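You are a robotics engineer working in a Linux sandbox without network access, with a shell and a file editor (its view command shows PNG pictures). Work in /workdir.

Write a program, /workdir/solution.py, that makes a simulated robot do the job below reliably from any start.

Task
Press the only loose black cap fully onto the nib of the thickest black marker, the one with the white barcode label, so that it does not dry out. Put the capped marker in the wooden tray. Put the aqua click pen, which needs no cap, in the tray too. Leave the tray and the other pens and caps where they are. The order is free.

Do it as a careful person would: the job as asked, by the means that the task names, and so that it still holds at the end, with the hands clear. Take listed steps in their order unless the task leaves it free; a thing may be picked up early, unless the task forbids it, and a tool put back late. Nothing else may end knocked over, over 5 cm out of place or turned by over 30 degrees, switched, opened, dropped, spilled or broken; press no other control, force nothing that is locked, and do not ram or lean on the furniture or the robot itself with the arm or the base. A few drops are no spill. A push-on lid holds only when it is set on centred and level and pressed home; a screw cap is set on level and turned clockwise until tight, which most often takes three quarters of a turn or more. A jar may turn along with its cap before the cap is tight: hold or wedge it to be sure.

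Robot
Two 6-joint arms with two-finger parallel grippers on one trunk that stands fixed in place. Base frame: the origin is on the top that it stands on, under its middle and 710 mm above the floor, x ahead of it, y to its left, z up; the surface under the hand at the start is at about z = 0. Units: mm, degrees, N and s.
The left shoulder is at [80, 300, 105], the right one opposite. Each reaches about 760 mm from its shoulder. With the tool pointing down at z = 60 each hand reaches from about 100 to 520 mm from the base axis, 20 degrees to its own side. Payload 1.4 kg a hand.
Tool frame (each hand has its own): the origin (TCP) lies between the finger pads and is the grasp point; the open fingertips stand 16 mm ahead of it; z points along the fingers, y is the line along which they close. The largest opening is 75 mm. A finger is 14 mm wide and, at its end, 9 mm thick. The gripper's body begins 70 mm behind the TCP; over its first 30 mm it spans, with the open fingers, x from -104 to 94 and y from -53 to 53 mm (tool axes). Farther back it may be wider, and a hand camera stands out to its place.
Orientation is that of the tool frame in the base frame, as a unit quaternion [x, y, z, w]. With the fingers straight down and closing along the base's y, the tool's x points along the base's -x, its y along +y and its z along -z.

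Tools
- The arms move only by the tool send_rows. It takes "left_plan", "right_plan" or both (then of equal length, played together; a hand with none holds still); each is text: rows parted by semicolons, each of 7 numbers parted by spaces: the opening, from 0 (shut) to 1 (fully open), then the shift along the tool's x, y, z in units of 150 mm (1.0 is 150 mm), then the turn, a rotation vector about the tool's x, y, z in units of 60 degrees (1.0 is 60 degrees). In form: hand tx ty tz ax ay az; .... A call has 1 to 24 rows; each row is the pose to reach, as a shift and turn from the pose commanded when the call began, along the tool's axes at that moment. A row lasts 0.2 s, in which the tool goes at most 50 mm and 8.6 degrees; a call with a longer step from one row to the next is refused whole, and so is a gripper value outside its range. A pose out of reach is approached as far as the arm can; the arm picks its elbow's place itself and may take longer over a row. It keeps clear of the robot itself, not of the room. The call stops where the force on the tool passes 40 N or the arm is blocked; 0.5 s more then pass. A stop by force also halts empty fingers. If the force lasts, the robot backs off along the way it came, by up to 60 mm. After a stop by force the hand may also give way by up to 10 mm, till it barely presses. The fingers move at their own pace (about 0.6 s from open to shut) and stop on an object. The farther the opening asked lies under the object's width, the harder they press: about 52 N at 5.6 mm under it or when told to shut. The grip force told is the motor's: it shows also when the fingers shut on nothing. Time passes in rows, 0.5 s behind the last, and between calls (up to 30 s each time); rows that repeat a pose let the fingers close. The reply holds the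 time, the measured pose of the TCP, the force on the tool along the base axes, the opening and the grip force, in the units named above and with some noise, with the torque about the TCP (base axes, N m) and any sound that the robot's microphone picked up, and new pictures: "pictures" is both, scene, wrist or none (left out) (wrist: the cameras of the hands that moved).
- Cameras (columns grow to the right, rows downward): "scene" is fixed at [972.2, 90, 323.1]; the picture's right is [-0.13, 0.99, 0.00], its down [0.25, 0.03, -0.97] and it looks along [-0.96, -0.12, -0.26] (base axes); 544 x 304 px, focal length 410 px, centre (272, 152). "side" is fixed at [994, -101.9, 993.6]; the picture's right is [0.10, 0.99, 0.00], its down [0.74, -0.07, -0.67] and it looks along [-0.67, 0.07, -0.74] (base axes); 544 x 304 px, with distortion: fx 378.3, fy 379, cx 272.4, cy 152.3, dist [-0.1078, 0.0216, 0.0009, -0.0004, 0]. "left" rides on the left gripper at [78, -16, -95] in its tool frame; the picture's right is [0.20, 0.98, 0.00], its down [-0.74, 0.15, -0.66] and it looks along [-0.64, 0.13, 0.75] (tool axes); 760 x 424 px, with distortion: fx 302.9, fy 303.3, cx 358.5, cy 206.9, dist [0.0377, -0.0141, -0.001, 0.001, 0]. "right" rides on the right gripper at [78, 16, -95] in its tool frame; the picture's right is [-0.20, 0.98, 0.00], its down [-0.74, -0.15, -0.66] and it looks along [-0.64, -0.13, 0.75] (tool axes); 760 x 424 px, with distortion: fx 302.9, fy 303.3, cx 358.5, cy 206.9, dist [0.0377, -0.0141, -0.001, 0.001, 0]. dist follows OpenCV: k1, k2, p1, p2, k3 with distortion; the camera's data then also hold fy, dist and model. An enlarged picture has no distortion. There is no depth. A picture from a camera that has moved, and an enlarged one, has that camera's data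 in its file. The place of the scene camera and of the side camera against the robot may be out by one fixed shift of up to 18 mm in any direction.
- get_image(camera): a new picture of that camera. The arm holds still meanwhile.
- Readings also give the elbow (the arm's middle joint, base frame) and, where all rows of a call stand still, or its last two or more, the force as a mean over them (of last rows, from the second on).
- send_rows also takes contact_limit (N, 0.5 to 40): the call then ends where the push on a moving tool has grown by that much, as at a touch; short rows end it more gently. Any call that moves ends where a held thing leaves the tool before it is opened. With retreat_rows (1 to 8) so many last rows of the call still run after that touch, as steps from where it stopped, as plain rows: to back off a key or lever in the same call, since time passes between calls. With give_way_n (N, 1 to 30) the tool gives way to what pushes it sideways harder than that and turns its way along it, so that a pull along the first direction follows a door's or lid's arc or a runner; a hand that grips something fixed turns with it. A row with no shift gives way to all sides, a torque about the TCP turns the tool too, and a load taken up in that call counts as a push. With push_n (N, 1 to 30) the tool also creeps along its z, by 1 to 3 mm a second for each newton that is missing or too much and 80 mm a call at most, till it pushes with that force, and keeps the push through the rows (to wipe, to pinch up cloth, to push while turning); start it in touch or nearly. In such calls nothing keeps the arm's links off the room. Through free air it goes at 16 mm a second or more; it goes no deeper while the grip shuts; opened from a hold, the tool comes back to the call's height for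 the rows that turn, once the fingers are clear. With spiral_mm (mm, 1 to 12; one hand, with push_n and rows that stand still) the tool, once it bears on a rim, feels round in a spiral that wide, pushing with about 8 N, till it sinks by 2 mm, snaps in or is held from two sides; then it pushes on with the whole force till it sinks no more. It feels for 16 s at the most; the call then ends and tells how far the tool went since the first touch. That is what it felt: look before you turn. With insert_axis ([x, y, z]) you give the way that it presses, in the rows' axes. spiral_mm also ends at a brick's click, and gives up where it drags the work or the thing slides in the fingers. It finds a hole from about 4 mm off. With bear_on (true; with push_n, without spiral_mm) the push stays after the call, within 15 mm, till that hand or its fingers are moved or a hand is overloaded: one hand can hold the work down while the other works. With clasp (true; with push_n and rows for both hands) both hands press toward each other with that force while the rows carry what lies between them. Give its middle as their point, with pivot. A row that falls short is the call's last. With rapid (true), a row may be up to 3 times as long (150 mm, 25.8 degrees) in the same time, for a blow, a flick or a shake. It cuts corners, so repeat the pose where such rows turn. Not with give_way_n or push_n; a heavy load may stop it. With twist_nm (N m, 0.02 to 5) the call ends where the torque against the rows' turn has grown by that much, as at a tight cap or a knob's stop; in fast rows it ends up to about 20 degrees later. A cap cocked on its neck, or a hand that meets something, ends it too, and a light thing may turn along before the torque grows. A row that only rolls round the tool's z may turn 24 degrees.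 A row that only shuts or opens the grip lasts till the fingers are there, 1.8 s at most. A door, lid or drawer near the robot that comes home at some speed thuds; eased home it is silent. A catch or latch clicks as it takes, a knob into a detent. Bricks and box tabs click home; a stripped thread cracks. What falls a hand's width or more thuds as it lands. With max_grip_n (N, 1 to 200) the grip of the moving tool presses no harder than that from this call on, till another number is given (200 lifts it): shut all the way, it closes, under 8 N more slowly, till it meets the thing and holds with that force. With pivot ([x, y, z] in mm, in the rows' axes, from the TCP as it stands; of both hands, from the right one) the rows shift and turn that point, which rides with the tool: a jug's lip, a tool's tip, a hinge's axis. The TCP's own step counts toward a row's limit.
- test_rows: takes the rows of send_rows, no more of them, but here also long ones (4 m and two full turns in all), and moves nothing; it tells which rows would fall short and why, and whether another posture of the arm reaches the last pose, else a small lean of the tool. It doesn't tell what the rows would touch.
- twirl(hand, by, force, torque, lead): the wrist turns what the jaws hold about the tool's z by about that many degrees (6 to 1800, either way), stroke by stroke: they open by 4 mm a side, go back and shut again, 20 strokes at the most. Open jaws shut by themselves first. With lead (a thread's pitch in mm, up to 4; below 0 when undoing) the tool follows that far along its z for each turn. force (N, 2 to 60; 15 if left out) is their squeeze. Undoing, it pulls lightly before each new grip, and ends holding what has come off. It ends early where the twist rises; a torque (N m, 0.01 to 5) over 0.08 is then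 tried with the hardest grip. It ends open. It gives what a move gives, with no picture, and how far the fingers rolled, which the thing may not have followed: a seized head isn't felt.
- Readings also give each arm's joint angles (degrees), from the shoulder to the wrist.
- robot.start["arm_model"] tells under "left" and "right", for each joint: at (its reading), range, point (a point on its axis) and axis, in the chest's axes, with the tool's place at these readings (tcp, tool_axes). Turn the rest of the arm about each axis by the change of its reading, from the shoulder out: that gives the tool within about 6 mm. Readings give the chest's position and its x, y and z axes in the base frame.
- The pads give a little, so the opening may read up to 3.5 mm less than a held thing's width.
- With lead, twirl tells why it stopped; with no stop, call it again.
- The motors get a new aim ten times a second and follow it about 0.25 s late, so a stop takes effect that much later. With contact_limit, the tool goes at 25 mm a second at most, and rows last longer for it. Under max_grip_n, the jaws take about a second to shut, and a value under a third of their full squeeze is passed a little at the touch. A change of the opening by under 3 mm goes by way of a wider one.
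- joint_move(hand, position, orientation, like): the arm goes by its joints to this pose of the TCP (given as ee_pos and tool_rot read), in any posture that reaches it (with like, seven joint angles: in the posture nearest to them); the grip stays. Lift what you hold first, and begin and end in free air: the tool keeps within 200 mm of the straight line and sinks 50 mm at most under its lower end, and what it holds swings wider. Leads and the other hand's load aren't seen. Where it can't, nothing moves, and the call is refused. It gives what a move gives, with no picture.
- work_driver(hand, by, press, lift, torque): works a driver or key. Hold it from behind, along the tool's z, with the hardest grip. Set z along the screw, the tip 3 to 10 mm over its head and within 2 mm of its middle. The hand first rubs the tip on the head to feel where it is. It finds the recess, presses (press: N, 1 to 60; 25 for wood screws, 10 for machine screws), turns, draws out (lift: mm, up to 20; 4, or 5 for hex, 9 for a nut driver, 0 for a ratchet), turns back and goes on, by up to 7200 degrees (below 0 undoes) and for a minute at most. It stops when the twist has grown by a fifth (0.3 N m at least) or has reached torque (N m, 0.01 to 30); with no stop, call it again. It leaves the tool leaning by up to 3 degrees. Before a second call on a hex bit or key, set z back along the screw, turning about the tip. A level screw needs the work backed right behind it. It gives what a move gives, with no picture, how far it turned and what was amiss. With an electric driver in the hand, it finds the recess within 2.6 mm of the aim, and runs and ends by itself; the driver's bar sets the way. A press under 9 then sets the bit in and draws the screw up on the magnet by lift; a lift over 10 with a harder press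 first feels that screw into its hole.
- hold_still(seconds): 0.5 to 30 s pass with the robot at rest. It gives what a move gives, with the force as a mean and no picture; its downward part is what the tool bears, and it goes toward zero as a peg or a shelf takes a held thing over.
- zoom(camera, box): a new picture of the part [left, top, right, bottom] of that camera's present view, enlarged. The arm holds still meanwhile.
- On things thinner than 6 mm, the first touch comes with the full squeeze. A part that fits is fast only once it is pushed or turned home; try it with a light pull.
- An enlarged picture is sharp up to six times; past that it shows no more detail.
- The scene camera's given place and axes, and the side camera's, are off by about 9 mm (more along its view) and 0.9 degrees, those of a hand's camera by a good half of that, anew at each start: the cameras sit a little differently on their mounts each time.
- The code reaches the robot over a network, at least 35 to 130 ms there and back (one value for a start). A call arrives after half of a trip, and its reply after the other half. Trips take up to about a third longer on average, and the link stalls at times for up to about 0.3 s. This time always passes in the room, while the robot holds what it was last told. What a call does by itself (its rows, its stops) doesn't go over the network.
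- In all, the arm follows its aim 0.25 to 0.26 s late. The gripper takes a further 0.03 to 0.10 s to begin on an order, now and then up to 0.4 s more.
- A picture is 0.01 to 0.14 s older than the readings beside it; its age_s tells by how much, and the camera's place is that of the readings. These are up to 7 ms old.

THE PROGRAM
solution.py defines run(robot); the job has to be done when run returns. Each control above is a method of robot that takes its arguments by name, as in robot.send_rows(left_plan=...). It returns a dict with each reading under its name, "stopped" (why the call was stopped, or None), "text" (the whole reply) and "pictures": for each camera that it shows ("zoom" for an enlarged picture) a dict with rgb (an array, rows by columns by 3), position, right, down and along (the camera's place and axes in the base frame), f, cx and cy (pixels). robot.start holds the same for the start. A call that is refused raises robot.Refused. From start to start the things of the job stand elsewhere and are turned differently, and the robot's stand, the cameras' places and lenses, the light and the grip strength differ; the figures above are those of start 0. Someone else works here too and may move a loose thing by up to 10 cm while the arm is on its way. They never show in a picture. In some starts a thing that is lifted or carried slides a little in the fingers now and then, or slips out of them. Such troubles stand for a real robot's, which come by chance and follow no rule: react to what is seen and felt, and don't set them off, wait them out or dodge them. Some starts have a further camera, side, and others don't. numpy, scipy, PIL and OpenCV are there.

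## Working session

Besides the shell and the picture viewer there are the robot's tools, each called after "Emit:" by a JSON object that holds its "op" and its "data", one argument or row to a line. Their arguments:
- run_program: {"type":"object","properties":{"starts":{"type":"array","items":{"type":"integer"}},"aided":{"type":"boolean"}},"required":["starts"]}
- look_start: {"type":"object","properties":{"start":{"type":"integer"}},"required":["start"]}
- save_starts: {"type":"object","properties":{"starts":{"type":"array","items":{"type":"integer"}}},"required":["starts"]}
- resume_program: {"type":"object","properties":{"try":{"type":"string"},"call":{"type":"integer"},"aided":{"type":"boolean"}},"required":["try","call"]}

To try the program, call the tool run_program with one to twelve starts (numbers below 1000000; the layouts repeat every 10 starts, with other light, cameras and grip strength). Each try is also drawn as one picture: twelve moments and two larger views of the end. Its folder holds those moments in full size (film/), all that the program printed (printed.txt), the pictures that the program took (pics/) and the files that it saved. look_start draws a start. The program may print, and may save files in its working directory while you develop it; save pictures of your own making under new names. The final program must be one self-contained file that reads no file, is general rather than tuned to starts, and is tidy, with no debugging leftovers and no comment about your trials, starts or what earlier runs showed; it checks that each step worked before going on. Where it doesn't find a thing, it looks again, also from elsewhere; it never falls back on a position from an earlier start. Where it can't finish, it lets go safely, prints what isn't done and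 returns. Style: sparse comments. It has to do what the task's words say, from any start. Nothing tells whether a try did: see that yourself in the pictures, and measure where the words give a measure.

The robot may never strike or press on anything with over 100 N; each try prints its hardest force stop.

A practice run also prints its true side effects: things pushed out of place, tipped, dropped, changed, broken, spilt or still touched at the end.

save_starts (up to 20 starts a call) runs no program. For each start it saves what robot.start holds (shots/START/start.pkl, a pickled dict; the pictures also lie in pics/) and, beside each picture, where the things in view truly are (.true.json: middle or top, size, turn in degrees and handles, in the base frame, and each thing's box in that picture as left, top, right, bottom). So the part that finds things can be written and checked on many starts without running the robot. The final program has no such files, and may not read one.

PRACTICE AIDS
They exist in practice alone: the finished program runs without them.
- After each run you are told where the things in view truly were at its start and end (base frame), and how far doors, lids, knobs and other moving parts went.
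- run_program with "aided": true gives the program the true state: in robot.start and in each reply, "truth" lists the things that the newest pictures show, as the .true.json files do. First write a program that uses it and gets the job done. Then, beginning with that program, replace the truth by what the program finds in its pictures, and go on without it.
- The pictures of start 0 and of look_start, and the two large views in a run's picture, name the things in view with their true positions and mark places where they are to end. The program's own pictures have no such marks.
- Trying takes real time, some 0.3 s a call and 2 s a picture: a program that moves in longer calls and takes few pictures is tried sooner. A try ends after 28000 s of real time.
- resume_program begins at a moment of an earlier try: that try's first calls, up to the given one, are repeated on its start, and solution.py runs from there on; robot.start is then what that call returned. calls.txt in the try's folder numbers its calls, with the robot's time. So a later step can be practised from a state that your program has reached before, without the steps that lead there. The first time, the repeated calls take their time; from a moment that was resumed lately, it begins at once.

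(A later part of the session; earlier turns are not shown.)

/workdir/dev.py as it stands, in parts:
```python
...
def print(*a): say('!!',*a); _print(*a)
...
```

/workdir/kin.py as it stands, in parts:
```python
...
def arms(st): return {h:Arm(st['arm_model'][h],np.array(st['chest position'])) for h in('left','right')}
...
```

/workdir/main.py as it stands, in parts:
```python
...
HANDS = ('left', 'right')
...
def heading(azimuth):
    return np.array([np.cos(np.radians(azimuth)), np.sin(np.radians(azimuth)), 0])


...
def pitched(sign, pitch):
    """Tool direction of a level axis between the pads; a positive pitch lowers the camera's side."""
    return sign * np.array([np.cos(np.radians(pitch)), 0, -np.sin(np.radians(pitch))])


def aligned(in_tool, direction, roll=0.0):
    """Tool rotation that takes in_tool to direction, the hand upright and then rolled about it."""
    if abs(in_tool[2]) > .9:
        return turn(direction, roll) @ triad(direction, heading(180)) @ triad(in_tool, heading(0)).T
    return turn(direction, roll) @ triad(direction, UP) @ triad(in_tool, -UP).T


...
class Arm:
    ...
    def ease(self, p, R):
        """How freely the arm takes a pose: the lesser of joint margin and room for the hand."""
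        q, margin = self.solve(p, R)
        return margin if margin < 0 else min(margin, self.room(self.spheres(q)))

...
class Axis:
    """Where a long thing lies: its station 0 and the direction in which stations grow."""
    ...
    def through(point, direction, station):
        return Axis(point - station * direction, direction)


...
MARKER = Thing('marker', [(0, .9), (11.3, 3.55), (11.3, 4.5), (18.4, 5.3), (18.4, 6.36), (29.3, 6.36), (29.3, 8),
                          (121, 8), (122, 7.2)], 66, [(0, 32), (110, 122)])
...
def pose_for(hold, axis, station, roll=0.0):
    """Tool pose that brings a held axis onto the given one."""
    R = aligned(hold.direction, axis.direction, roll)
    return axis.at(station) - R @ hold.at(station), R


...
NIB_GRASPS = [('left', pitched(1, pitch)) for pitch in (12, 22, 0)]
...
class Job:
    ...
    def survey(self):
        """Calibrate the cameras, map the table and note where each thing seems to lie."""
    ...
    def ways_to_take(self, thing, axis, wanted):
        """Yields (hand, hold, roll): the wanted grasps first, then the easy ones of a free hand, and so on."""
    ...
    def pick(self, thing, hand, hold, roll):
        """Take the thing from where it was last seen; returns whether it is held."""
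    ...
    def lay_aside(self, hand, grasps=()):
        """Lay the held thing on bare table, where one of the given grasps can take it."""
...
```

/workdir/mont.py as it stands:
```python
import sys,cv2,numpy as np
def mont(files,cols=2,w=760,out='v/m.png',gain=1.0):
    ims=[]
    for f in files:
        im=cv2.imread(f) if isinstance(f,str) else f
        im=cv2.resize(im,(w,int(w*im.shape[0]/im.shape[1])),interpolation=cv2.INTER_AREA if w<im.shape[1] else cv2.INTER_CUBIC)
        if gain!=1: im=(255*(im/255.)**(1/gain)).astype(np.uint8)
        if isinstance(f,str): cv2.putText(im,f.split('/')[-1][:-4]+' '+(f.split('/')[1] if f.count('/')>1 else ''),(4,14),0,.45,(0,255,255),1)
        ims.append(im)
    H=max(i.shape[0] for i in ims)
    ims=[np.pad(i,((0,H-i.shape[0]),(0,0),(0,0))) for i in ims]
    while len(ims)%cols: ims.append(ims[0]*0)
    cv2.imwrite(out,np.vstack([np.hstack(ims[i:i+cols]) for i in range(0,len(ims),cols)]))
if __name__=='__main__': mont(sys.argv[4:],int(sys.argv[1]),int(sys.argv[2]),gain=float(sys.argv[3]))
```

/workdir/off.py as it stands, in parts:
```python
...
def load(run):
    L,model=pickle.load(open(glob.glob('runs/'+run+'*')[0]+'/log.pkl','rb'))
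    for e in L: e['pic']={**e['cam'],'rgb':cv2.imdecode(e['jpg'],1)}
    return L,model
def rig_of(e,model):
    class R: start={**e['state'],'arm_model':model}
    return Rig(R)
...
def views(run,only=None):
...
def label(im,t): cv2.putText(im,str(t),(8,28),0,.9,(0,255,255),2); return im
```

Emit:
{"op": "run_program", "data": {
  "starts": [30,31,32,34,35,36,37,38,39,40]
}}

```text
start 30: the program ran to its end; ended at 371 s after 203 calls; force stops 0; side effects: none; picture: runs/018_start30/film.png
truly, at the start (base frame, mm): thick black marker middle [180.0, 169.0, 8.0], turned -180.0 degrees; wooden pen tray middle [220.0, -214.0, 12.0], turned 99.0 degrees; aqua click pen middle [460.0, 64.0, 5.0], turned -160.0 degrees; black brush pen middle [373.0, 284.0, 5.0], turned -98.0 degrees; black double marker middle [367.0, 272.0, 5.0], turned -99.0 degrees; pen holder middle [477.0, 376.0, 51.0], turned -83.0 degrees; peach gel pen middle [346.0, 265.0, 5.0], turned -99.0 degrees; black sign pen middle [357.0, 239.0, 5.0], turned -99.0 degrees; grey twin-tip pen middle [337.0, 256.0, 4.0], turned -100.0 degrees; olive gel pen middle [333.0, 329.0, 4.0], turned -94.0 degrees; long double marker cap middle [302.0, 283.0, 6.0], turned 81.0 degrees; grey rollerball pen middle [334.0, 365.0, 5.0], turned -92.0 degrees; phone stand middle [452.0, -423.0, 37.0], turned -114.0 degrees; white gel pen cap middle [340.0, 156.0, 4.0], turned -90.0 degrees; charcoal pencil guard middle [369.0, 143.0, 4.0], turned -88.0 degrees; frosted gel pen middle [300.0, 181.0, 4.0], turned -97.0 degrees
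truly, at the end (base frame, mm): thick black marker middle [238.0, -209.0, 14.0], turned -170.0 degrees; wooden pen tray middle [220.0, -214.0, 12.0], turned 99.0 degrees; aqua click pen middle [197.0, -212.0, 9.0], turned -171.0 degrees; thick marker cap middle [247.0, -257.0, 14.0], turned 10.0 degrees; long double marker cap middle [302.0, 283.0, 6.0], turned 81.0 degrees; broad pen nib middle [276.0, 266.0, 4.0], turned to 0.0 degrees (shut 0.0, open 2.0); grey twin-tip pen middle [337.0, 256.0, 4.0], turned -100.0 degrees; peach gel pen middle [346.0, 265.0, 5.0], turned -99.0 degrees; black sign pen middle [357.0, 239.0, 5.0], turned -99.0 degrees; black double marker middle [367.0, 272.0, 5.0], turned -99.0 degrees; olive gel pen middle [333.0, 329.0, 4.0], turned -94.0 degrees; pen button middle [207.0, -267.0, 10.0], slid to -0.0 (shut 0.0, open 5.0); black brush pen middle [373.0, 284.0, 5.0], turned -98.0 degrees; frosted gel pen middle [300.0, 181.0, 4.0], turned -97.0 degrees; grey rollerball pen middle [334.0, 365.0, 5.0], turned -92.0 degrees; white gel pen middle [286.0, 156.0, 4.0], turned -90.0 degrees
truly, parts that move: broad pen nib turns from 0 (shut) to 2 (open) degrees: 0 at the start, 0 to 0 on the way, 0 at the end; pen button slides from 0 (shut) to 5 (open) mm: -0 at the start, -0 to -0 on the way, -0 at the end; pen tip slides from 0 (shut) to 4 (open) mm: 0 at the start, 0 to 0 on the way, 0 at the end
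Done: the capped marker and the aqua pen lie in the tray.

start 31: the program ran to its end; ended at 378 s after 222 calls; force stops 0; side effects: none; picture: runs/018_start31/film.png
truly, at the start (base frame, mm): thick black marker middle [180.0, 219.0, 8.0], turned -180.0 degrees; wooden pen tray middle [239.0, -195.0, 12.0], turned 136.0 degrees; aqua click pen middle [460.0, 114.0, 5.0], turned -160.0 degrees; black double marker middle [367.0, 322.0, 5.0], turned -99.0 degrees; black brush pen middle [373.0, 334.0, 5.0], turned -98.0 degrees; black sign pen middle [357.0, 289.0, 5.0], turned -99.0 degrees; peach gel pen middle [346.0, 315.0, 5.0], turned -99.0 degrees; phone stand middle [452.0, -373.0, 37.0], turned -114.0 degrees; grey twin-tip pen middle [337.0, 306.0, 4.0], turned -100.0 degrees; long double marker cap middle [302.0, 333.0, 6.0], turned 81.0 degrees; charcoal pencil guard middle [369.0, 193.0, 4.0], turned -88.0 degrees; olive gel pen middle [333.0, 379.0, 4.0], turned -94.0 degrees; long grey twin marker cap middle [363.0, 177.0, 12.0], turned -88.0 degrees; long red twin marker cap middle [362.0, 184.0, 5.0], turned -88.0 degrees; pen holder middle [477.0, 426.0, 51.0], turned -83.0 degrees; broad pen nib middle [276.0, 316.0, 4.0], turned to 0.0 degrees (shut 0.0, open 2.0)
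truly, at the end (base frame, mm): thick black marker middle [249.0, -179.0, 13.0], turned -134.0 degrees; wooden pen tray middle [243.0, -192.0, 12.0], turned 136.0 degrees; aqua click pen middle [229.0, -209.0, 10.0], turned 46.0 degrees; pen button middle [269.0, -248.0, 9.0], slid to -0.0 (shut 0.0, open 5.0); thick marker cap middle [284.0, -213.0, 14.0], turned 46.0 degrees; frosted gel pen middle [300.0, 231.0, 4.0], turned -97.0 degrees; broad pen nib middle [276.0, 316.0, 4.0], turned to 0.0 degrees (shut 0.0, open 2.0); grey twin-tip pen middle [337.0, 306.0, 4.0], turned -100.0 degrees; black sign pen middle [357.0, 289.0, 5.0], turned -99.0 degrees; white gel pen middle [286.0, 206.0, 4.0], turned -90.0 degrees; long double marker cap middle [302.0, 333.0, 6.0], turned 81.0 degrees; peach gel pen middle [346.0, 315.0, 5.0], turned -99.0 degrees; black charcoal pencil middle [308.0, 191.0, 4.0], turned -88.0 degrees; grey twin marker middle [324.0, 176.0, 11.0], turned -88.0 degrees; black double marker middle [367.0, 322.0, 5.0], turned -99.0 degrees; red twin marker middle [323.0, 182.0, 5.0], turned -88.0 degrees
truly, parts that move: broad pen nib turns from 0 (shut) to 2 (open) degrees: 0 at the start, 0 to 0 on the way, 0 at the end; pen tip slides from 0 (shut) to 4 (open) mm: 0 at the start, 0 to 0 on the way, 0 at the end; pen button slides from 0 (shut) to 5 (open) mm: -0 at the start, -0 to -0 on the way, -0 at the end
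Setback: the nib missed the cap
Done: the capped marker and the aqua pen lie in the tray.

start 32: the program ran to its end; ended at 359 s after 201 calls; force stops 0; side effects: none; picture: runs/018_start32/film.png
truly, at the start (base frame, mm): thick black marker middle [180.0, 169.0, 8.0], turned -180.0 degrees; wooden pen tray middle [260.0, -250.0, 12.0], turned -73.0 degrees; aqua click pen middle [460.0, 64.0, 5.0], turned -160.0 degrees; black brush pen middle [373.0, 284.0, 5.0], turned -98.0 degrees; black double marker middle [367.0, 272.0, 5.0], turned -99.0 degrees; pen holder middle [477.0, 376.0, 51.0], turned -83.0 degrees; peach gel pen middle [346.0, 265.0, 5.0], turned -99.0 degrees; black sign pen middle [357.0, 239.0, 5.0], turned -99.0 degrees; grey twin-tip pen middle [337.0, 256.0, 4.0], turned -100.0 degrees; olive gel pen middle [333.0, 329.0, 4.0], turned -94.0 degrees; long double marker cap middle [302.0, 283.0, 6.0], turned 81.0 degrees; grey rollerball pen middle [334.0, 365.0, 5.0], turned -92.0 degrees; phone stand middle [452.0, -423.0, 37.0], turned -114.0 degrees; white gel pen cap middle [340.0, 156.0, 4.0], turned -90.0 degrees; frosted gel pen middle [300.0, 181.0, 4.0], turned -97.0 degrees; charcoal pencil guard middle [369.0, 143.0, 4.0], turned -88.0 degrees
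truly, at the end (base frame, mm): thick black marker middle [271.0, -239.0, 14.0], turned -162.0 degrees; wooden pen tray middle [255.0, -252.0, 12.0], turned -73.0 degrees; aqua click pen middle [231.0, -254.0, 10.0], turned 18.0 degrees; thick marker cap middle [286.0, -286.0, 14.0], turned 18.0 degrees; long double marker cap middle [302.0, 283.0, 6.0], turned 81.0 degrees; grey twin-tip pen middle [337.0, 256.0, 4.0], turned -100.0 degrees; pen button middle [248.0, -307.0, 9.0], slid to -0.0 (shut 0.0, open 5.0); peach gel pen middle [346.0, 265.0, 5.0], turned -99.0 degrees; black sign pen middle [357.0, 239.0, 5.0], turned -99.0 degrees; black double marker middle [367.0, 272.0, 5.0], turned -99.0 degrees; olive gel pen middle [333.0, 329.0, 4.0], turned -94.0 degrees; black brush pen middle [373.0, 284.0, 5.0], turned -98.0 degrees; frosted gel pen middle [300.0, 181.0, 4.0], turned -97.0 degrees; grey rollerball pen middle [334.0, 365.0, 5.0], turned -92.0 degrees; white gel pen middle [286.0, 156.0, 4.0], turned -90.0 degrees; white gel pen cap middle [340.0, 156.0, 4.0], turned -90.0 degrees
truly, parts that move: broad pen nib turns from 0 (shut) to 2 (open) degrees: 0 at the start, 0 to 0 on the way, 0 at the end; pen button slides from 0 (shut) to 5 (open) mm: -0 at the start, -0 to -0 on the way, -0 at the end; pen tip slides from 0 (shut) to 4 (open) mm: 0 at the start, 0 to 0 on the way, 0 at the end
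Done: the capped marker and the aqua pen lie in the tray.

start 34: the program ran to its end; ended at 326 s after 175 calls; force stops 0; side effects: none; picture: runs/018_start34/film.png
truly, at the start (base frame, mm): thick black marker middle [180.0, 119.0, 8.0], turned -180.0 degrees; wooden pen tray middle [256.0, -290.0, 12.0], turned 112.0 degrees; aqua click pen middle [460.0, 14.0, 5.0], turned -160.0 degrees; pen holder middle [477.0, 326.0, 51.0], turned -83.0 degrees; black brush pen middle [373.0, 234.0, 5.0], turned -98.0 degrees; grey rollerball pen middle [334.0, 315.0, 5.0], turned -92.0 degrees; olive gel pen middle [333.0, 279.0, 4.0], turned -94.0 degrees; black double marker middle [367.0, 222.0, 5.0], turned -99.0 degrees; peach gel pen middle [346.0, 215.0, 5.0], turned -99.0 degrees; grey twin-tip pen middle [337.0, 206.0, 4.0], turned -100.0 degrees; long double marker cap middle [302.0, 233.0, 6.0], turned 81.0 degrees; black sign pen middle [357.0, 189.0, 5.0], turned -99.0 degrees; phone stand middle [452.0, -473.0, 37.0], turned -114.0 degrees; frosted gel pen middle [300.0, 131.0, 4.0], turned -97.0 degrees; white gel pen cap middle [340.0, 106.0, 4.0], turned -90.0 degrees; charcoal pencil guard middle [369.0, 93.0, 4.0], turned -88.0 degrees
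truly, at the end (base frame, mm): thick black marker middle [267.0, -281.0, 13.0], turned -157.0 degrees; wooden pen tray middle [253.0, -292.0, 12.0], turned 112.0 degrees; aqua click pen middle [232.0, -308.0, 10.0], turned 22.0 degrees; thick marker cap middle [286.0, -326.0, 14.0], turned 22.0 degrees; long double marker cap middle [302.0, 233.0, 6.0], turned 81.0 degrees; olive gel pen middle [333.0, 279.0, 4.0], turned -94.0 degrees; grey rollerball pen middle [334.0, 315.0, 5.0], turned -92.0 degrees; peach gel pen middle [346.0, 215.0, 5.0], turned -99.0 degrees; grey twin-tip pen middle [337.0, 206.0, 4.0], turned -100.0 degrees; black double marker middle [367.0, 222.0, 5.0], turned -99.0 degrees; black brush pen middle [373.0, 234.0, 5.0], turned -98.0 degrees; pen button middle [254.0, -359.0, 9.0], slid to -0.0 (shut 0.0, open 5.0); black sign pen middle [357.0, 189.0, 5.0], turned -99.0 degrees; frosted gel pen middle [300.0, 131.0, 4.0], turned -97.0 degrees; white gel pen middle [286.0, 106.0, 4.0], turned -90.0 degrees; pen holder middle [477.0, 326.0, 51.0], turned -83.0 degrees
truly, parts that move: broad pen nib turns from 0 (shut) to 2 (open) degrees: 0 at the start, 0 to 0 on the way, 0 at the end; left table drawer slides from 0 (shut) to 280 (open) mm: 0 at the start, 0 to 0 on the way, 0 at the end; pen button slides from 0 (shut) to 5 (open) mm: -0 at the start, -0 to -0 on the way, -0 at the end
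Done: the capped marker and the aqua pen lie in the tray.

start 35: the program ran to its end; ended at 334 s after 193 calls; force stops 0; side effects: none; picture: runs/018_start35/film.png
truly, at the start (base frame, mm): thick black marker middle [180.0, 169.0, 8.0], turned -180.0 degrees; wooden pen tray middle [368.0, -218.0, 12.0], turned 110.0 degrees; aqua click pen middle [460.0, 64.0, 5.0], turned -160.0 degrees; black brush pen middle [373.0, 284.0, 5.0], turned -98.0 degrees; black double marker middle [367.0, 272.0, 5.0], turned -99.0 degrees; pen holder middle [477.0, 376.0, 51.0], turned -83.0 degrees; peach gel pen middle [346.0, 265.0, 5.0], turned -99.0 degrees; black sign pen middle [357.0, 239.0, 5.0], turned -99.0 degrees; grey twin-tip pen middle [337.0, 256.0, 4.0], turned -100.0 degrees; olive gel pen middle [333.0, 329.0, 4.0], turned -94.0 degrees; long double marker cap middle [302.0, 283.0, 6.0], turned 81.0 degrees; grey rollerball pen middle [334.0, 365.0, 5.0], turned -92.0 degrees; phone stand middle [452.0, -423.0, 37.0], turned -114.0 degrees; frosted gel pen middle [300.0, 181.0, 4.0], turned -97.0 degrees; charcoal pencil guard middle [369.0, 143.0, 4.0], turned -88.0 degrees; long red twin marker cap middle [362.0, 134.0, 5.0], turned -88.0 degrees
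truly, at the end (base frame, mm): thick black marker middle [354.0, -223.0, 14.0], turned -160.0 degrees; wooden pen tray middle [368.0, -218.0, 12.0], turned 110.0 degrees; aqua click pen middle [386.0, -209.0, 10.0], turned 19.0 degrees; long double marker cap middle [302.0, 283.0, 6.0], turned 81.0 degrees; grey twin-tip pen middle [337.0, 256.0, 4.0], turned -100.0 degrees; peach gel pen middle [346.0, 265.0, 5.0], turned -99.0 degrees; black sign pen middle [357.0, 239.0, 5.0], turned -99.0 degrees; thick marker cap middle [372.0, -268.0, 14.0], turned 20.0 degrees; black double marker middle [367.0, 272.0, 5.0], turned -99.0 degrees; olive gel pen middle [333.0, 329.0, 4.0], turned -94.0 degrees; black brush pen middle [373.0, 284.0, 5.0], turned -98.0 degrees; frosted gel pen middle [300.0, 181.0, 4.0], turned -97.0 degrees; grey rollerball pen middle [334.0, 365.0, 5.0], turned -92.0 degrees; pen button middle [404.0, -261.0, 9.0], slid to -0.0 (shut 0.0, open 5.0); white gel pen middle [286.0, 156.0, 4.0], turned -90.0 degrees; black charcoal pencil middle [308.0, 141.0, 4.0], turned -88.0 degrees
truly, parts that move: broad pen nib turns from 0 (shut) to 2 (open) degrees: 0 at the start, 0 to 0 on the way, 0 at the end; pen button slides from 0 (shut) to 5 (open) mm: -0 at the start, -0 to -0 on the way, -0 at the end; pen tip slides from 0 (shut) to 4 (open) mm: 0 at the start, 0 to 0 on the way, 0 at the end
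Done: the capped marker and the aqua pen lie in the tray.

start 36: the program ran to its end; ended at 340 s after 204 calls; force stops 0; side effects: none; picture: runs/018_start36/film.png
truly, at the start (base frame, mm): thick black marker middle [180.0, 169.0, 8.0], turned -180.0 degrees; wooden pen tray middle [391.0, -208.0, 12.0], turned 14.0 degrees; aqua click pen middle [460.0, 64.0, 5.0], turned -160.0 degrees; black brush pen middle [373.0, 284.0, 5.0], turned -98.0 degrees; black double marker middle [367.0, 272.0, 5.0], turned -99.0 degrees; pen holder middle [477.0, 376.0, 51.0], turned -83.0 degrees; peach gel pen middle [346.0, 265.0, 5.0], turned -99.0 degrees; black sign pen middle [357.0, 239.0, 5.0], turned -99.0 degrees; grey twin-tip pen middle [337.0, 256.0, 4.0], turned -100.0 degrees; olive gel pen middle [333.0, 329.0, 4.0], turned -94.0 degrees; long double marker cap middle [302.0, 283.0, 6.0], turned 81.0 degrees; grey rollerball pen middle [334.0, 365.0, 5.0], turned -92.0 degrees; phone stand middle [452.0, -423.0, 37.0], turned -114.0 degrees; frosted gel pen middle [300.0, 181.0, 4.0], turned -97.0 degrees; charcoal pencil guard middle [369.0, 143.0, 4.0], turned -88.0 degrees; long red twin marker cap middle [362.0, 134.0, 5.0], turned -88.0 degrees
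truly, at the end (base frame, mm): thick black marker middle [380.0, -202.0, 13.0], turned -77.0 degrees; wooden pen tray middle [392.0, -214.0, 12.0], turned 14.0 degrees; aqua click pen middle [392.0, -234.0, 9.0], turned -78.0 degrees; long double marker cap middle [302.0, 283.0, 6.0], turned 81.0 degrees; grey twin-tip pen middle [337.0, 256.0, 4.0], turned -100.0 degrees; peach gel pen middle [346.0, 265.0, 5.0], turned -99.0 degrees; black sign pen middle [357.0, 239.0, 5.0], turned -99.0 degrees; black double marker middle [367.0, 272.0, 5.0], turned -99.0 degrees; olive gel pen middle [333.0, 329.0, 4.0], turned -94.0 degrees; black brush pen middle [373.0, 284.0, 5.0], turned -98.0 degrees; frosted gel pen middle [300.0, 181.0, 4.0], turned -97.0 degrees; grey rollerball pen middle [334.0, 365.0, 5.0], turned -92.0 degrees; white gel pen middle [286.0, 156.0, 4.0], turned -90.0 degrees; black charcoal pencil middle [308.0, 141.0, 4.0], turned -88.0 degrees; grey twin marker middle [324.0, 126.0, 11.0], turned -88.0 degrees; red twin marker middle [323.0, 132.0, 5.0], turned -88.0 degrees
truly, parts that move: broad pen nib turns from 0 (shut) to 2 (open) degrees: 0 at the start, 0 to 0 on the way, 0 at the end; pen button slides from 0 (shut) to 5 (open) mm: -0 at the start, -0 to -0 on the way, -0 at the end; pen tip slides from 0 (shut) to 4 (open) mm: 0 at the start, 0 to 0 on the way, 0 at the end
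Done: the capped marker and the aqua pen lie in the tray.

start 37: the program ran to its end; ended at 336 s after 196 calls; force stops 0; side effects: none; picture: runs/018_start37/film.png
truly, at the start (base frame, mm): thick black marker middle [180.0, 169.0, 8.0], turned -180.0 degrees; wooden pen tray middle [293.0, -252.0, 12.0], turned -123.0 degrees; aqua click pen middle [460.0, 64.0, 5.0], turned -160.0 degrees; black brush pen middle [373.0, 284.0, 5.0], turned -98.0 degrees; black double marker middle [367.0, 272.0, 5.0], turned -99.0 degrees; pen holder middle [477.0, 376.0, 51.0], turned -83.0 degrees; peach gel pen middle [346.0, 265.0, 5.0], turned -99.0 degrees; black sign pen middle [357.0, 239.0, 5.0], turned -99.0 degrees; grey twin-tip pen middle [337.0, 256.0, 4.0], turned -100.0 degrees; olive gel pen middle [333.0, 329.0, 4.0], turned -94.0 degrees; long double marker cap middle [302.0, 283.0, 6.0], turned 81.0 degrees; grey rollerball pen middle [334.0, 365.0, 5.0], turned -92.0 degrees; phone stand middle [452.0, -423.0, 37.0], turned -114.0 degrees; frosted gel pen middle [300.0, 181.0, 4.0], turned -97.0 degrees; charcoal pencil guard middle [369.0, 143.0, 4.0], turned -88.0 degrees; long red twin marker cap middle [362.0, 134.0, 5.0], turned -88.0 degrees
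truly, at the end (base frame, mm): thick black marker middle [283.0, -237.0, 13.0], turned 148.0 degrees; wooden pen tray middle [293.0, -252.0, 12.0], turned -123.0 degrees; aqua click pen middle [310.0, -263.0, 10.0], turned 148.0 degrees; thick marker cap middle [258.0, -279.0, 14.0], turned -32.0 degrees; long double marker cap middle [302.0, 283.0, 6.0], turned 81.0 degrees; grey twin-tip pen middle [337.0, 256.0, 4.0], turned -100.0 degrees; peach gel pen middle [346.0, 265.0, 5.0], turned -99.0 degrees; black sign pen middle [357.0, 239.0, 5.0], turned -99.0 degrees; black double marker middle [367.0, 272.0, 5.0], turned -99.0 degrees; pen button middle [340.0, -215.0, 9.0], slid to -0.0 (shut 0.0, open 5.0); olive gel pen middle [333.0, 329.0, 4.0], turned -94.0 degrees; black brush pen middle [373.0, 284.0, 5.0], turned -98.0 degrees; frosted gel pen middle [300.0, 181.0, 4.0], turned -97.0 degrees; grey rollerball pen middle [334.0, 365.0, 5.0], turned -92.0 degrees; white gel pen middle [286.0, 156.0, 4.0], turned -90.0 degrees; black charcoal pencil middle [308.0, 141.0, 4.0], turned -88.0 degrees
truly, parts that move: broad pen nib turns from 0 (shut) to 2 (open) degrees: 0 at the start, 0 to 0 on the way, 0 at the end; pen button slides from 0 (shut) to 5 (open) mm: -0 at the start, -0 to -0 on the way, -0 at the end; pen tip slides from 0 (shut) to 4 (open) mm: 0 at the start, 0 to 0 on the way, 0 at the end
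Done: the capped marker and the aqua pen lie in the tray.

start 38: the program ran to its end; ended at 371 s after 223 calls; force stops 0; side effects: none; picture: runs/018_start38/film.png
truly, at the start (base frame, mm): thick black marker middle [180.0, 169.0, 8.0], turned -180.0 degrees; wooden pen tray middle [425.0, -163.0, 12.0], turned -156.0 degrees; aqua click pen middle [460.0, 64.0, 5.0], turned -160.0 degrees; black brush pen middle [373.0, 284.0, 5.0], turned -98.0 degrees; black double marker middle [367.0, 272.0, 5.0], turned -99.0 degrees; pen holder middle [477.0, 376.0, 51.0], turned -83.0 degrees; peach gel pen middle [346.0, 265.0, 5.0], turned -99.0 degrees; black sign pen middle [357.0, 239.0, 5.0], turned -99.0 degrees; grey twin-tip pen middle [337.0, 256.0, 4.0], turned -100.0 degrees; olive gel pen middle [333.0, 329.0, 4.0], turned -94.0 degrees; grey rollerball pen middle [334.0, 365.0, 5.0], turned -92.0 degrees; phone stand middle [452.0, -423.0, 37.0], turned -114.0 degrees; charcoal pencil guard middle [369.0, 143.0, 4.0], turned -88.0 degrees; frosted gel pen middle [300.0, 181.0, 4.0], turned -97.0 degrees; long red twin marker cap middle [362.0, 134.0, 5.0], turned -88.0 degrees; long grey twin marker cap middle [363.0, 127.0, 12.0], turned -88.0 degrees
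truly, at the end (base frame, mm): thick black marker middle [407.0, -127.0, 14.0], turned -66.0 degrees; wooden pen tray middle [425.0, -163.0, 12.0], turned -157.0 degrees; aqua click pen middle [431.0, -183.0, 9.0], turned -67.0 degrees; grey twin-tip pen middle [337.0, 256.0, 4.0], turned -100.0 degrees; peach gel pen middle [346.0, 265.0, 5.0], turned -99.0 degrees; black sign pen middle [357.0, 239.0, 5.0], turned -99.0 degrees; black double marker middle [367.0, 272.0, 5.0], turned -99.0 degrees; olive gel pen middle [333.0, 329.0, 4.0], turned -94.0 degrees; black brush pen middle [373.0, 284.0, 5.0], turned -98.0 degrees; frosted gel pen middle [300.0, 181.0, 4.0], turned -97.0 degrees; grey rollerball pen middle [334.0, 365.0, 5.0], turned -92.0 degrees; white gel pen middle [286.0, 156.0, 4.0], turned -90.0 degrees; black charcoal pencil middle [308.0, 141.0, 4.0], turned -88.0 degrees; thick marker cap middle [362.0, -146.0, 13.0], turned 114.0 degrees; grey twin marker middle [324.0, 126.0, 11.0], turned -88.0 degrees; red twin marker middle [323.0, 132.0, 5.0], turned -88.0 degrees
truly, parts that move: broad pen nib turns from 0 (shut) to 2 (open) degrees: 0 at the start, 0 to 0 on the way, 0 at the end; pen button slides from 0 (shut) to 5 (open) mm: -0 at the start, -0 to -0 on the way, -0 at the end; pen tip slides from 0 (shut) to 4 (open) mm: 0 at the start, 0 to 0 on the way, 0 at the end
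Setback: the cap slipped from the right hand
Done: the capped marker and the aqua pen lie in the tray.

start 39: the program ran to its end; ended at 430 s after 242 calls; force stops 0; side effects: none; picture: runs/018_start39/film.png
truly, at the start (base frame, mm): thick black marker middle [180.0, 169.0, 8.0], turned -180.0 degrees; wooden pen tray middle [428.0, -146.0, 12.0], turned -10.0 degrees; aqua click pen middle [460.0, 64.0, 5.0], turned -160.0 degrees; black brush pen middle [373.0, 284.0, 5.0], turned -98.0 degrees; black double marker middle [367.0, 272.0, 5.0], turned -99.0 degrees; pen holder middle [477.0, 376.0, 51.0], turned -83.0 degrees; peach gel pen middle [346.0, 265.0, 5.0], turned -99.0 degrees; black sign pen middle [357.0, 239.0, 5.0], turned -99.0 degrees; grey twin-tip pen middle [337.0, 256.0, 4.0], turned -100.0 degrees; olive gel pen middle [333.0, 329.0, 4.0], turned -94.0 degrees; long double marker cap middle [302.0, 283.0, 6.0], turned 81.0 degrees; grey rollerball pen middle [334.0, 365.0, 5.0], turned -92.0 degrees; phone stand middle [452.0, -423.0, 37.0], turned -114.0 degrees; white gel pen cap middle [340.0, 156.0, 4.0], turned -90.0 degrees; frosted gel pen middle [300.0, 181.0, 4.0], turned -97.0 degrees; charcoal pencil guard middle [369.0, 143.0, 4.0], turned -88.0 degrees
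truly, at the end (base frame, mm): thick black marker middle [429.0, -130.0, 13.0], turned -101.0 degrees; wooden pen tray middle [428.0, -146.0, 12.0], turned -10.0 degrees; aqua click pen middle [426.0, -167.0, 9.0], turned -100.0 degrees; long double marker cap middle [302.0, 283.0, 6.0], turned 81.0 degrees; grey twin-tip pen middle [337.0, 256.0, 4.0], turned -100.0 degrees; peach gel pen middle [346.0, 265.0, 5.0], turned -99.0 degrees; black sign pen middle [357.0, 239.0, 5.0], turned -99.0 degrees; black double marker middle [367.0, 272.0, 5.0], turned -99.0 degrees; olive gel pen middle [333.0, 329.0, 4.0], turned -94.0 degrees; black brush pen middle [373.0, 284.0, 5.0], turned -98.0 degrees; frosted gel pen middle [300.0, 181.0, 4.0], turned -97.0 degrees; grey rollerball pen middle [334.0, 365.0, 5.0], turned -92.0 degrees; white gel pen middle [286.0, 156.0, 4.0], turned -90.0 degrees; white gel pen cap middle [340.0, 156.0, 4.0], turned -90.0 degrees; black charcoal pencil middle [308.0, 141.0, 4.0], turned -88.0 degrees; grey twin marker middle [324.0, 126.0, 11.0], turned -88.0 degrees
truly, parts that move: broad pen nib turns from 0 (shut) to 2 (open) degrees: 0 at the start, 0 to 0 on the way, 0 at the end; pen button slides from 0 (shut) to 5 (open) mm: -0 at the start, -0 to -0 on the way, -0 at the end; pen tip slides from 0 (shut) to 4 (open) mm: 0 at the start, 0 to 0 on the way, 0 at the end
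Done: the capped marker and the aqua pen lie in the tray.

start 40: the program ran to its end; ended at 368 s after 206 calls; force stops 0; side effects: none; picture: runs/018_start40/film.png
truly, at the start (base frame, mm): thick black marker middle [180.0, 169.0, 8.0], turned -180.0 degrees; wooden pen tray middle [220.0, -214.0, 12.0], turned 99.0 degrees; aqua click pen middle [460.0, 64.0, 5.0], turned -160.0 degrees; black brush pen middle [373.0, 284.0, 5.0], turned -98.0 degrees; black double marker middle [367.0, 272.0, 5.0], turned -99.0 degrees; pen holder middle [477.0, 376.0, 51.0], turned -83.0 degrees; peach gel pen middle [346.0, 265.0, 5.0], turned -99.0 degrees; black sign pen middle [357.0, 239.0, 5.0], turned -99.0 degrees; grey twin-tip pen middle [337.0, 256.0, 4.0], turned -100.0 degrees; olive gel pen middle [333.0, 329.0, 4.0], turned -94.0 degrees; grey rollerball pen middle [334.0, 365.0, 5.0], turned -92.0 degrees; phone stand middle [452.0, -423.0, 37.0], turned -114.0 degrees; charcoal pencil guard middle [369.0, 143.0, 4.0], turned -88.0 degrees; frosted gel pen middle [300.0, 181.0, 4.0], turned -97.0 degrees; long red twin marker cap middle [362.0, 134.0, 5.0], turned -88.0 degrees; long grey twin marker cap middle [363.0, 127.0, 12.0], turned -88.0 degrees
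truly, at the end (base frame, mm): thick black marker middle [232.0, -210.0, 14.0], turned -170.0 degrees; wooden pen tray middle [220.0, -214.0, 12.0], turned 99.0 degrees; aqua click pen middle [199.0, -212.0, 10.0], turned 9.0 degrees; thick marker cap middle [240.0, -258.0, 14.0], turned 9.0 degrees; grey twin-tip pen middle [337.0, 256.0, 4.0], turned -100.0 degrees; peach gel pen middle [346.0, 265.0, 5.0], turned -99.0 degrees; black sign pen middle [357.0, 239.0, 5.0], turned -99.0 degrees; black double marker middle [367.0, 272.0, 5.0], turned -99.0 degrees; olive gel pen middle [333.0, 329.0, 4.0], turned -94.0 degrees; pen button middle [208.0, -267.0, 9.0], slid to -0.0 (shut 0.0, open 5.0); black brush pen middle [373.0, 284.0, 5.0], turned -98.0 degrees; frosted gel pen middle [300.0, 181.0, 4.0], turned -97.0 degrees; grey rollerball pen middle [334.0, 365.0, 5.0], turned -92.0 degrees; white gel pen middle [286.0, 156.0, 4.0], turned -90.0 degrees; white gel pen cap middle [340.0, 156.0, 4.0], turned -90.0 degrees; black charcoal pencil middle [308.0, 141.0, 4.0], turned -88.0 degrees
truly, parts that move: broad pen nib turns from 0 (shut) to 2 (open) degrees: 0 at the start, 0 to 0 on the way, 0 at the end; pen tip slides from 0 (shut) to 4 (open) mm: 0 at the start, 0 to 0 on the way, 0 at the end; pen button slides from 0 (shut) to 5 (open) mm: -0 at the start, -0 to -0 on the way, -0 at the end
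Done: the capped marker and the aqua pen lie in the tray.
```

```bash
cd /workdir && cat off.py | head -80; ls runs/018_start36 runs/018_start36/film | head -40; for s in 36 39; do grep -E 'heard|Setback' runs/018_start$s/trace.txt | cut -c1-160; done
```

```text
import sys,pickle,glob,time,re
ns={}
exec(''.join(open('src/'+f).read() for f in sorted(__import__('os').listdir('src')) if f.endswith('.py')),globals())
from mont import mont
np.set_printoptions(precision=1,suppress=True,linewidth=200)
def load(run):
    L,model=pickle.load(open(glob.glob('runs/'+run+'*')[0]+'/log.pkl','rb'))
    for e in L: e['pic']={**e['cam'],'rgb':cv2.imdecode(e['jpg'],1)}
    return L,model
def rig_of(e,model):
    class R: start={**e['state'],'arm_model':model}
    return Rig(R)
def bgr(v,g=.8): return (255*np.clip(v.rgb[...,::-1]/255,0,1)**g).astype(np.uint8).copy()
def shade(im,v): im[v.valid==0]=im[v.valid==0]//2+np.uint8([60,0,0]); return im
def line(im,v,ax,L,col=(0,255,0)):
    a,b=np.round(v.project(ax.at(np.array([0,L])))).astype(int); cv2.line(im,tuple(a),tuple(b),col,1); cv2.circle(im,tuple(a),3,col,1)
THINGS={t.name:t for t in (CAP,MARKER,CAPPED,PEN,TRAY)}
def views(run,only=None):
    L,model=load(run); out=[]; rig=rig_of(L[0],model); eyes=Eyes(rig)
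    for i,e in enumerate(L):
        if only is not None and i+1 not in only and not (e['box'] is None and len(eyes.mounts[e['hand']])<5 and e['state'][e['hand']+'_finger_gap']>70): out.append(None); continue
        rig=rig_of(e,model); eyes.rig=rig
        rig.held={h:v and (THINGS[v[0]],Axis(v[1],v[2])) for h,v in e.get('held',dict.fromkeys(HANDS)).items()}
        rig.picture=lambda *a,e=e: e['pic']; eyes.box=lambda *a:None
        show='see_' in e['tag'] or (e['tag'].split('/')[-1] in('put_cap_on','drive') and e['box'] is not None)
        v=eyes.look(e['hand'],None if e['box'] is None else Axis(UP,UP),None,show_held=show)
        v.e=e; v.rig=rig; v.hand=e['hand']; v.eyes=eyes; out.append(v)
    return out
def ax(x,y,z,az,el=0): return Axis(np.array([x,y,z],float),heading(az)*np.cos(np.radians(el))+UP*np.sin(np.radians(el)))
def fa(x): return 'Ax(%s az%.0f el%.0f)'%(x.origin.round().astype(int),np.degrees(np.arctan2(x.direction[1],x.direction[0])),np.degrees(np.arcsin(x.direction[2])))
def draw(im,v,thing,axis,col=(0,255,0)):
    for u in outline(v,thing,axis)[2]: cv2.circle(im,tuple(np.round(u).astype(int)),1,col,-1)
def label(im,t): cv2.putText(im,str(t),(8,28),0,.9,(0,255,255),2); return im
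runs/018_start36:
calls.txt
film
film.png
log.pkl
pics
printed.txt
solution.py
trace.txt

runs/018_start36/film:
00_0s.png
01_33s.png
02_56s.png
03_75s.png
04_93s.png
05_113s.png
06_142s.png
07_169s.png
08_202s.png
09_242s.png
10_300s.png
11_340s.png
  144 c80  p21    TEXT ['heard: snap']
  241 c126 p31    TEXT ['heard: snap']
```

```bash
cd /workdir && cat > endv.py <<'E'
from off import *
ims=[]
for r in sys.argv[1:]:
    L,m=load(r)
    e=[e for e in L if 'check_tray' in e['tag'] and e['box'] is None][-1]
    im=e['pic']['rgb'][...,::-1].copy()
    ims.append(label(im,r))
mont(ims,2,760)
E
python3 endv.py 018_start36 018_start39
```

```text
(no output)
```

View /workdir/v/m.png

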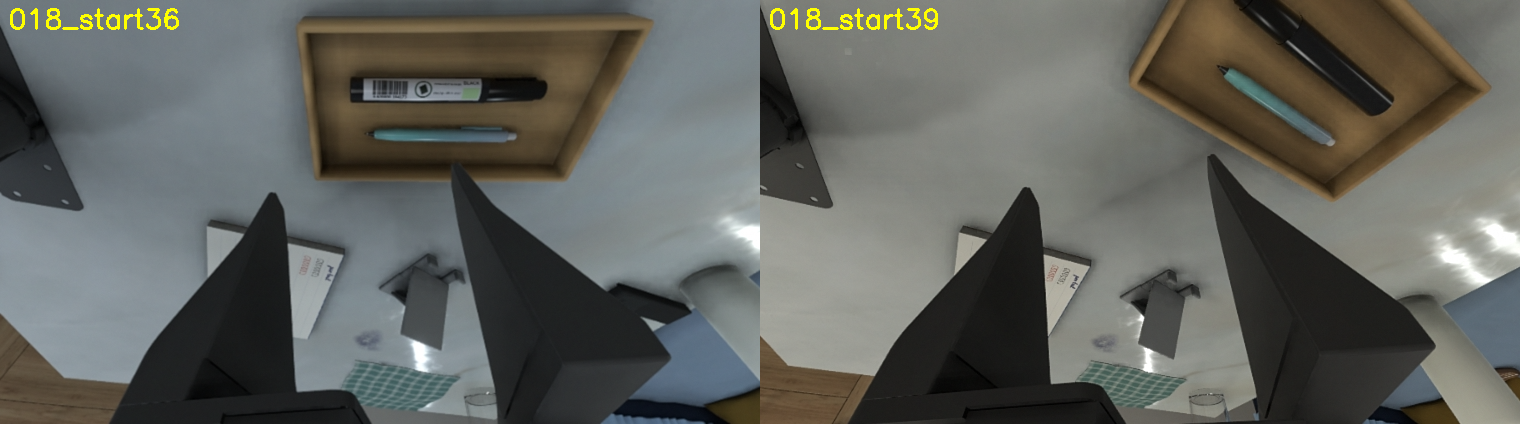

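```bash
cd /workdir && cat > t17.py <<'E'
from off import *
V=views('017_start33',only=[1])
L,model=load('017_start33'); rig=rig_of(L[0],model)
print(rig.arms['left'].low,rig.arms['left'].high)
print([ (i+1,e['hand'][0],np.round(e['state'][e['hand']+'_ee_pos']).astype(int).tolist()) for i,e in enumerate(L) if i+1 in (36,43,44,55)])
spot=np.array([92,258,8.])
for hand in HANDS:
    arm=rig.arms[hand]; out=[]
    for x in range(100,330,30):
      for y in range(-50,480,30):
        for az in range(0,360,20):
          for pitch in (0,14,-14):
            R=aligned(pitched(1,pitch),heading(az)); p=np.array([x,y,150.])
            t=R.T@(spot-p)
            if -90<t[0]<-10 and abs(t[1])<150:
                e=arm.ease(p,R)
                if e>10: out.append((np.hypot(t[0]-78,t[1]),x,y,az,pitch,round(e),t.round().tolist()))
    print(hand,len(out)); [print(o[1:]) for o in sorted(out)[:8]]
E
python3 t17.py
```

```text
[-148.  -88.    2.  -88.    2. -118.] [173. 118. 175.  88. 178. 118.]
[(36, 'r', [113, 105, 141]), (43, 'r', [161, 91, 138]), (44, 'l', [90, 126, 142]), (55, 'l', [95, 124, 141])]
left 0
right 2
(130, 100, 240, 14, 12, [-80.0, 112.0, 166.0])
(160, 100, 240, 14, 11, [-65.0, 138.0, 163.0])
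```

```bash
cd /workdir && cat > t18.py <<'E'
from off import *
L,model=load('017_start33'); 
class R: start={**L[0]['state'],'arm_model':model}
job=Job(R)
for (x,y) in [(92,258),(100,240),(110,260),(126,225),(110,300),(130,300),(150,310),(100,200),(80,200)]:
    a=Axis.through(np.array([x,y,8.]),heading(90),61)
    out=[]
    for hand,hold,roll in islice(job.ways_to_take(MARKER,a,NIB_GRASPS),4):
        p,Rr=pose_for(hold,a,MARKER.grip,roll)
        st=(np.array([0,0,16.5-8])-hold.origin)@hold.direction
        out.append('%s s%.0f pitch%.0f%+d r%d e%.0f'%(hand[0],st,np.degrees(np.arcsin(-hold.direction[2]*np.sign(hold.direction[0]))),np.sign(hold.direction[0]),roll,job.rig.arms[hand].ease(p,Rr)))
    print(x,y,out)
E
python3 t18.py; grep -E "marker middle" -o runs/016_start33/printed.txt | head -2; grep -v -E ' (match) ' runs/016_start33/trace.txt | cut -c1-130 | sed -n 1,40p
```

```text
92 258 ['r s24 pitch41-1 r10 e5']
100 240 ['r s36 pitch41-1 r0 e8', 'r s24 pitch41-1 r0 e20', 'r s24 pitch34-1 r0 e7', 'r s36 pitch41-1 r0 e8']
110 260 ['r s24 pitch41-1 r10 e9']
126 225 ['r s24 pitch24-1 r0 e8', 'r s36 pitch34-1 r0 e15', 'r s24 pitch34-1 r0 e27', 'r s36 pitch41-1 r0 e28']
110 300 []
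130 300 []
150 310 ['l s66 pitch-15-1 r30 e7', 'l s106 pitch-15-1 r0 e6', 'l s106 pitch-15-1 r10 e14']
100 200 ['r s36 pitch24-1 r0 e15', 'r s24 pitch24-1 r0 e27', 'r s36 pitch34-1 r0 e27', 'r s24 pitch34-1 r0 e24']
80 200 ['r s36 pitch24-1 r0 e16', 'r s24 pitch24-1 r0 e21', 'r s36 pitch34-1 r0 e10', 'r s66 pitch34-1 r0 e5']
    0 c0   p0   > survey 
    8 c8   p1    sightings cap [[0.5539363 Ax([364 269  -2] az166 el-6)]]
    8 c8   p1    sightings marker [[0.3508384 Ax([283 120   8] az65 el0)]]
    8 c8   p1    sightings aqua pen [[1 Ax([398 102   5] az-68 el0)]]
    8 c8   p1    sightings tray [[0.24 Ax([ 440 -274    8] az129 el2)]]
   16 c10  p2    sightings cap [[0.62 Ax([230 242  16] az-10 el1)]]
   16 c10  p2    sightings marker [[0.95 Ax([126  98   9] az90 el-1)]]
   16 c10  p2    sightings tray []
   24 c13  p3    sightings cap [[0.69 Ax([163 -68  12] az-157 el-8)]]
   24 c13  p3    sightings tray [[1.00 Ax([ 479 -244   13] az148 el-0)]]
   31 c16  p4    sightings cap [[0.64 Ax([406 442  21] az-3 el2)]]
   37 c21  p5    sightings cap [[0.62 Ax([291  49  -3] az102 el-2)]]
   40 c23  p6    sightings cap [[0.48 Ax([ 372 -410    7] az60 el0)]]
   44 c26  p7    sightings cap [[0.92 Ax([163 -37  13] az177 el-0)]]
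   50 c29  p7   > put_cap_on 0
   50 c29  p7    > find marker [[left [ 1.   0.  -0.2]] [left [ 0.9  0.  -0.4]] [left [ 1.  0. -0.]]]
   56 c33  p8      sightings marker [[0.67 Ax([114 125  22] az86 el-3)]]
   66 c38  p10     sightings marker [[0.93 Ax([125 101  15] az89 el-4)]]
   66 c39  p11    examine marker Ax([124 101  12] az89 el0)
   66 c39  p11   find  -> Ax([124 101  12] az89 el0)
   66 c39  p11   > pick marker right [-1.  -0.   0.2] 0
   79 c43  p12    look_down None
   82 c44  p12   pick  -> False
   82 c44  p12   > find marker [[left [ 1.   0.  -0.2]] [left [ 0.9  0.  -0.4]] [left [ 1.  0. -0.]]]
   84 c47  p13     sightings marker []
   84 c47  p13    examine marker None
   87 c50  p14    sightings marker [[0.58 Ax([377 254  -3] az164 el2)]]
  100 c55  p15     sightings marker [[0.60 Ax([354 230  15] az165 el-5)]]
  106 c59  p17     sightings marker [[0.64 Ax([364 223   0] az165 el-1)]]
  106 c60  p18    examine marker None
  114 c64  p19    sightings marker [[0.44 Ax([173 129   8] az0 el0)]]
  125 c66  p20    sightings marker [[0.55 Ax([346 262   8] az175 el0)]]
  132 c69  p21     sightings marker [[0.54 Ax([350 217   8] az170 el0)]]
  136 c71  p22     sightings marker [[0.58 Ax([366 223  -2] az163 el-0)]]
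  144 c75  p24     sightings marker [[0.57 Ax([363 225   3] az165 el-1)]]
  144 c76  p25    examine marker None
  151 c79  p26    sightings marker [[0.4376475 Ax([347 253   8] az120 el0)]]
  157 c83  p27    sightings marker [[0.42 Ax([319  98   8] az-85 el0)]]
  165 c86  p28    sightings marker [[0.46 Ax([237 287   8] az-10 el0)]]
  171 c89  p29    sightings marker [[0.45 Ax([208 134   8] az-55 el0)]]
```

```bash
cd /workdir && cat > hint.py <<'E'

def _run(robot):
    job=Job(robot); job.survey()
    job.seen[MARKER]=Axis.through(np.array([92,258,8.]),heading(90),61)
    way=next(job.ways_to_take(MARKER,job.seen[MARKER],NIB_GRASPS))
    try:
        if job.pick(MARKER,*way): job.lay_aside(way[0],NIB_GRASPS)
    except Setback as e: print(e)
E
cat main.py dev.py hint.py > solution.py
```

```text
(no output)
```

Emit:
{"op": "resume_program", "data": {
  "try": "runs/016_start33",
  "call": 44
}}

```text
start 33: the program ran to its end; ended at 180 s after 32 calls; force stops 0; side effects: none; picture: runs/019_start33/film.png
truly, at the start (base frame, mm): thick black marker middle [130.0, 169.0, 8.0], turned -180.0 degrees; wooden pen tray middle [387.0, -165.0, 12.0], turned -32.0 degrees; aqua click pen middle [410.0, 64.0, 5.0], turned -160.0 degrees; pen holder middle [427.0, 376.0, 51.0], turned -83.0 degrees; black brush pen middle [323.0, 284.0, 5.0], turned -98.0 degrees; black double marker middle [317.0, 272.0, 5.0], turned -99.0 degrees; phone stand middle [402.0, -423.0, 37.0], turned -114.0 degrees; peach gel pen middle [296.0, 265.0, 5.0], turned -99.0 degrees; black sign pen middle [307.0, 239.0, 5.0], turned -99.0 degrees; grey twin-tip pen middle [287.0, 256.0, 4.0], turned -100.0 degrees; olive gel pen middle [283.0, 329.0, 4.0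], turned -94.0 degrees; grey rollerball pen middle [284.0, 365.0, 5.0], turned -92.0 degrees; long double marker cap middle [252.0, 283.0, 6.0], turned 81.0 degrees; white gel pen cap middle [290.0, 156.0, 4.0], turned -90.0 degrees; pen button middle [391.0, 117.0, 4.0], slid to -0.0 (shut 0.0, open 5.0); long red twin marker cap middle [312.0, 134.0, 5.0], turned -88.0 degrees
truly, at the end (base frame, mm): thick black marker middle [92.0, 258.0, 9.0], turned 0.0 degrees; wooden pen tray middle [387.0, -165.0, 12.0], turned -32.0 degrees; aqua click pen middle [410.0, 64.0, 5.0], turned -160.0 degrees; short red twin marker cap middle [208.0, 130.0, 4.0], turned 92.0 degrees; short grey twin marker cap middle [210.0, 124.0, 11.0], turned 92.0 degrees; white gel pen middle [236.0, 156.0, 4.0], turned -90.0 degrees; broad pen nib middle [226.0, 266.0, 4.0], turned to 0.0 degrees (shut 0.0, open 2.0); frosted gel pen middle [250.0, 181.0, 4.0], turned -97.0 degrees; short fine liner cap middle [206.0, 101.0, 4.0], turned 90.0 degrees; blue gel pen middle [240.0, 114.0, 9.0], turned -89.0 degrees; red gel pen middle [243.0, 120.0, 4.0], turned -88.0 degrees; black charcoal pencil middle [258.0, 141.0, 4.0], turned -88.0 degrees; short black twin marker cap middle [208.0, 82.0, 4.0], turned 90.0 degrees; long double marker cap middle [252.0, 283.0, 6.0], turned 81.0 degrees; red twin marker middle [273.0, 132.0, 5.0], turned -88.0 degrees; black gel pen middle [248.0, 92.0, 4.0], turned -90.0 degrees
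truly, parts that move: pen button slides from 0 (shut) to 5 (open) mm: -0 at the start, -0 to -0 on the way, -0 at the end; broad pen nib turns from 0 (shut) to 2 (open) degrees: 0 at the start, 0 to 0 on the way, 0 at the end
the right arm fell short
```

```bash
cd /workdir && grep -v -E ' (match|sightings) ' runs/019_start33/trace.txt | cut -c1-330 | tail -8; tail -5 runs/019_start33/calls.txt | cut -c1-200
```

```text
    0 c0   p0   > survey 
   82 c1   p0     TEXT ['right hand out of reach, approached as far as the arm can: row 5 (row 5: joint 4 at its end (1 is at the shoulder); short by 6.0 mm and 0.0 degrees)']
  162 c29  p6   > pick marker right Ax([18  0 -7] az-180 el41) 10
  178 c32  p6     TEXT ["right hand out of reach, approached as far as the arm can: row 5 (row 5: the arm would meet the robot's body; short by 25.0 mm and 0.0 degrees)"]
  180 c32  p6   !! the right arm fell short
72 159.5 s send_rows
73 162.4 s send_rows
74 173.1 s send_rows
75 177.9 s send_rows
76 179.5 s send_rows
```

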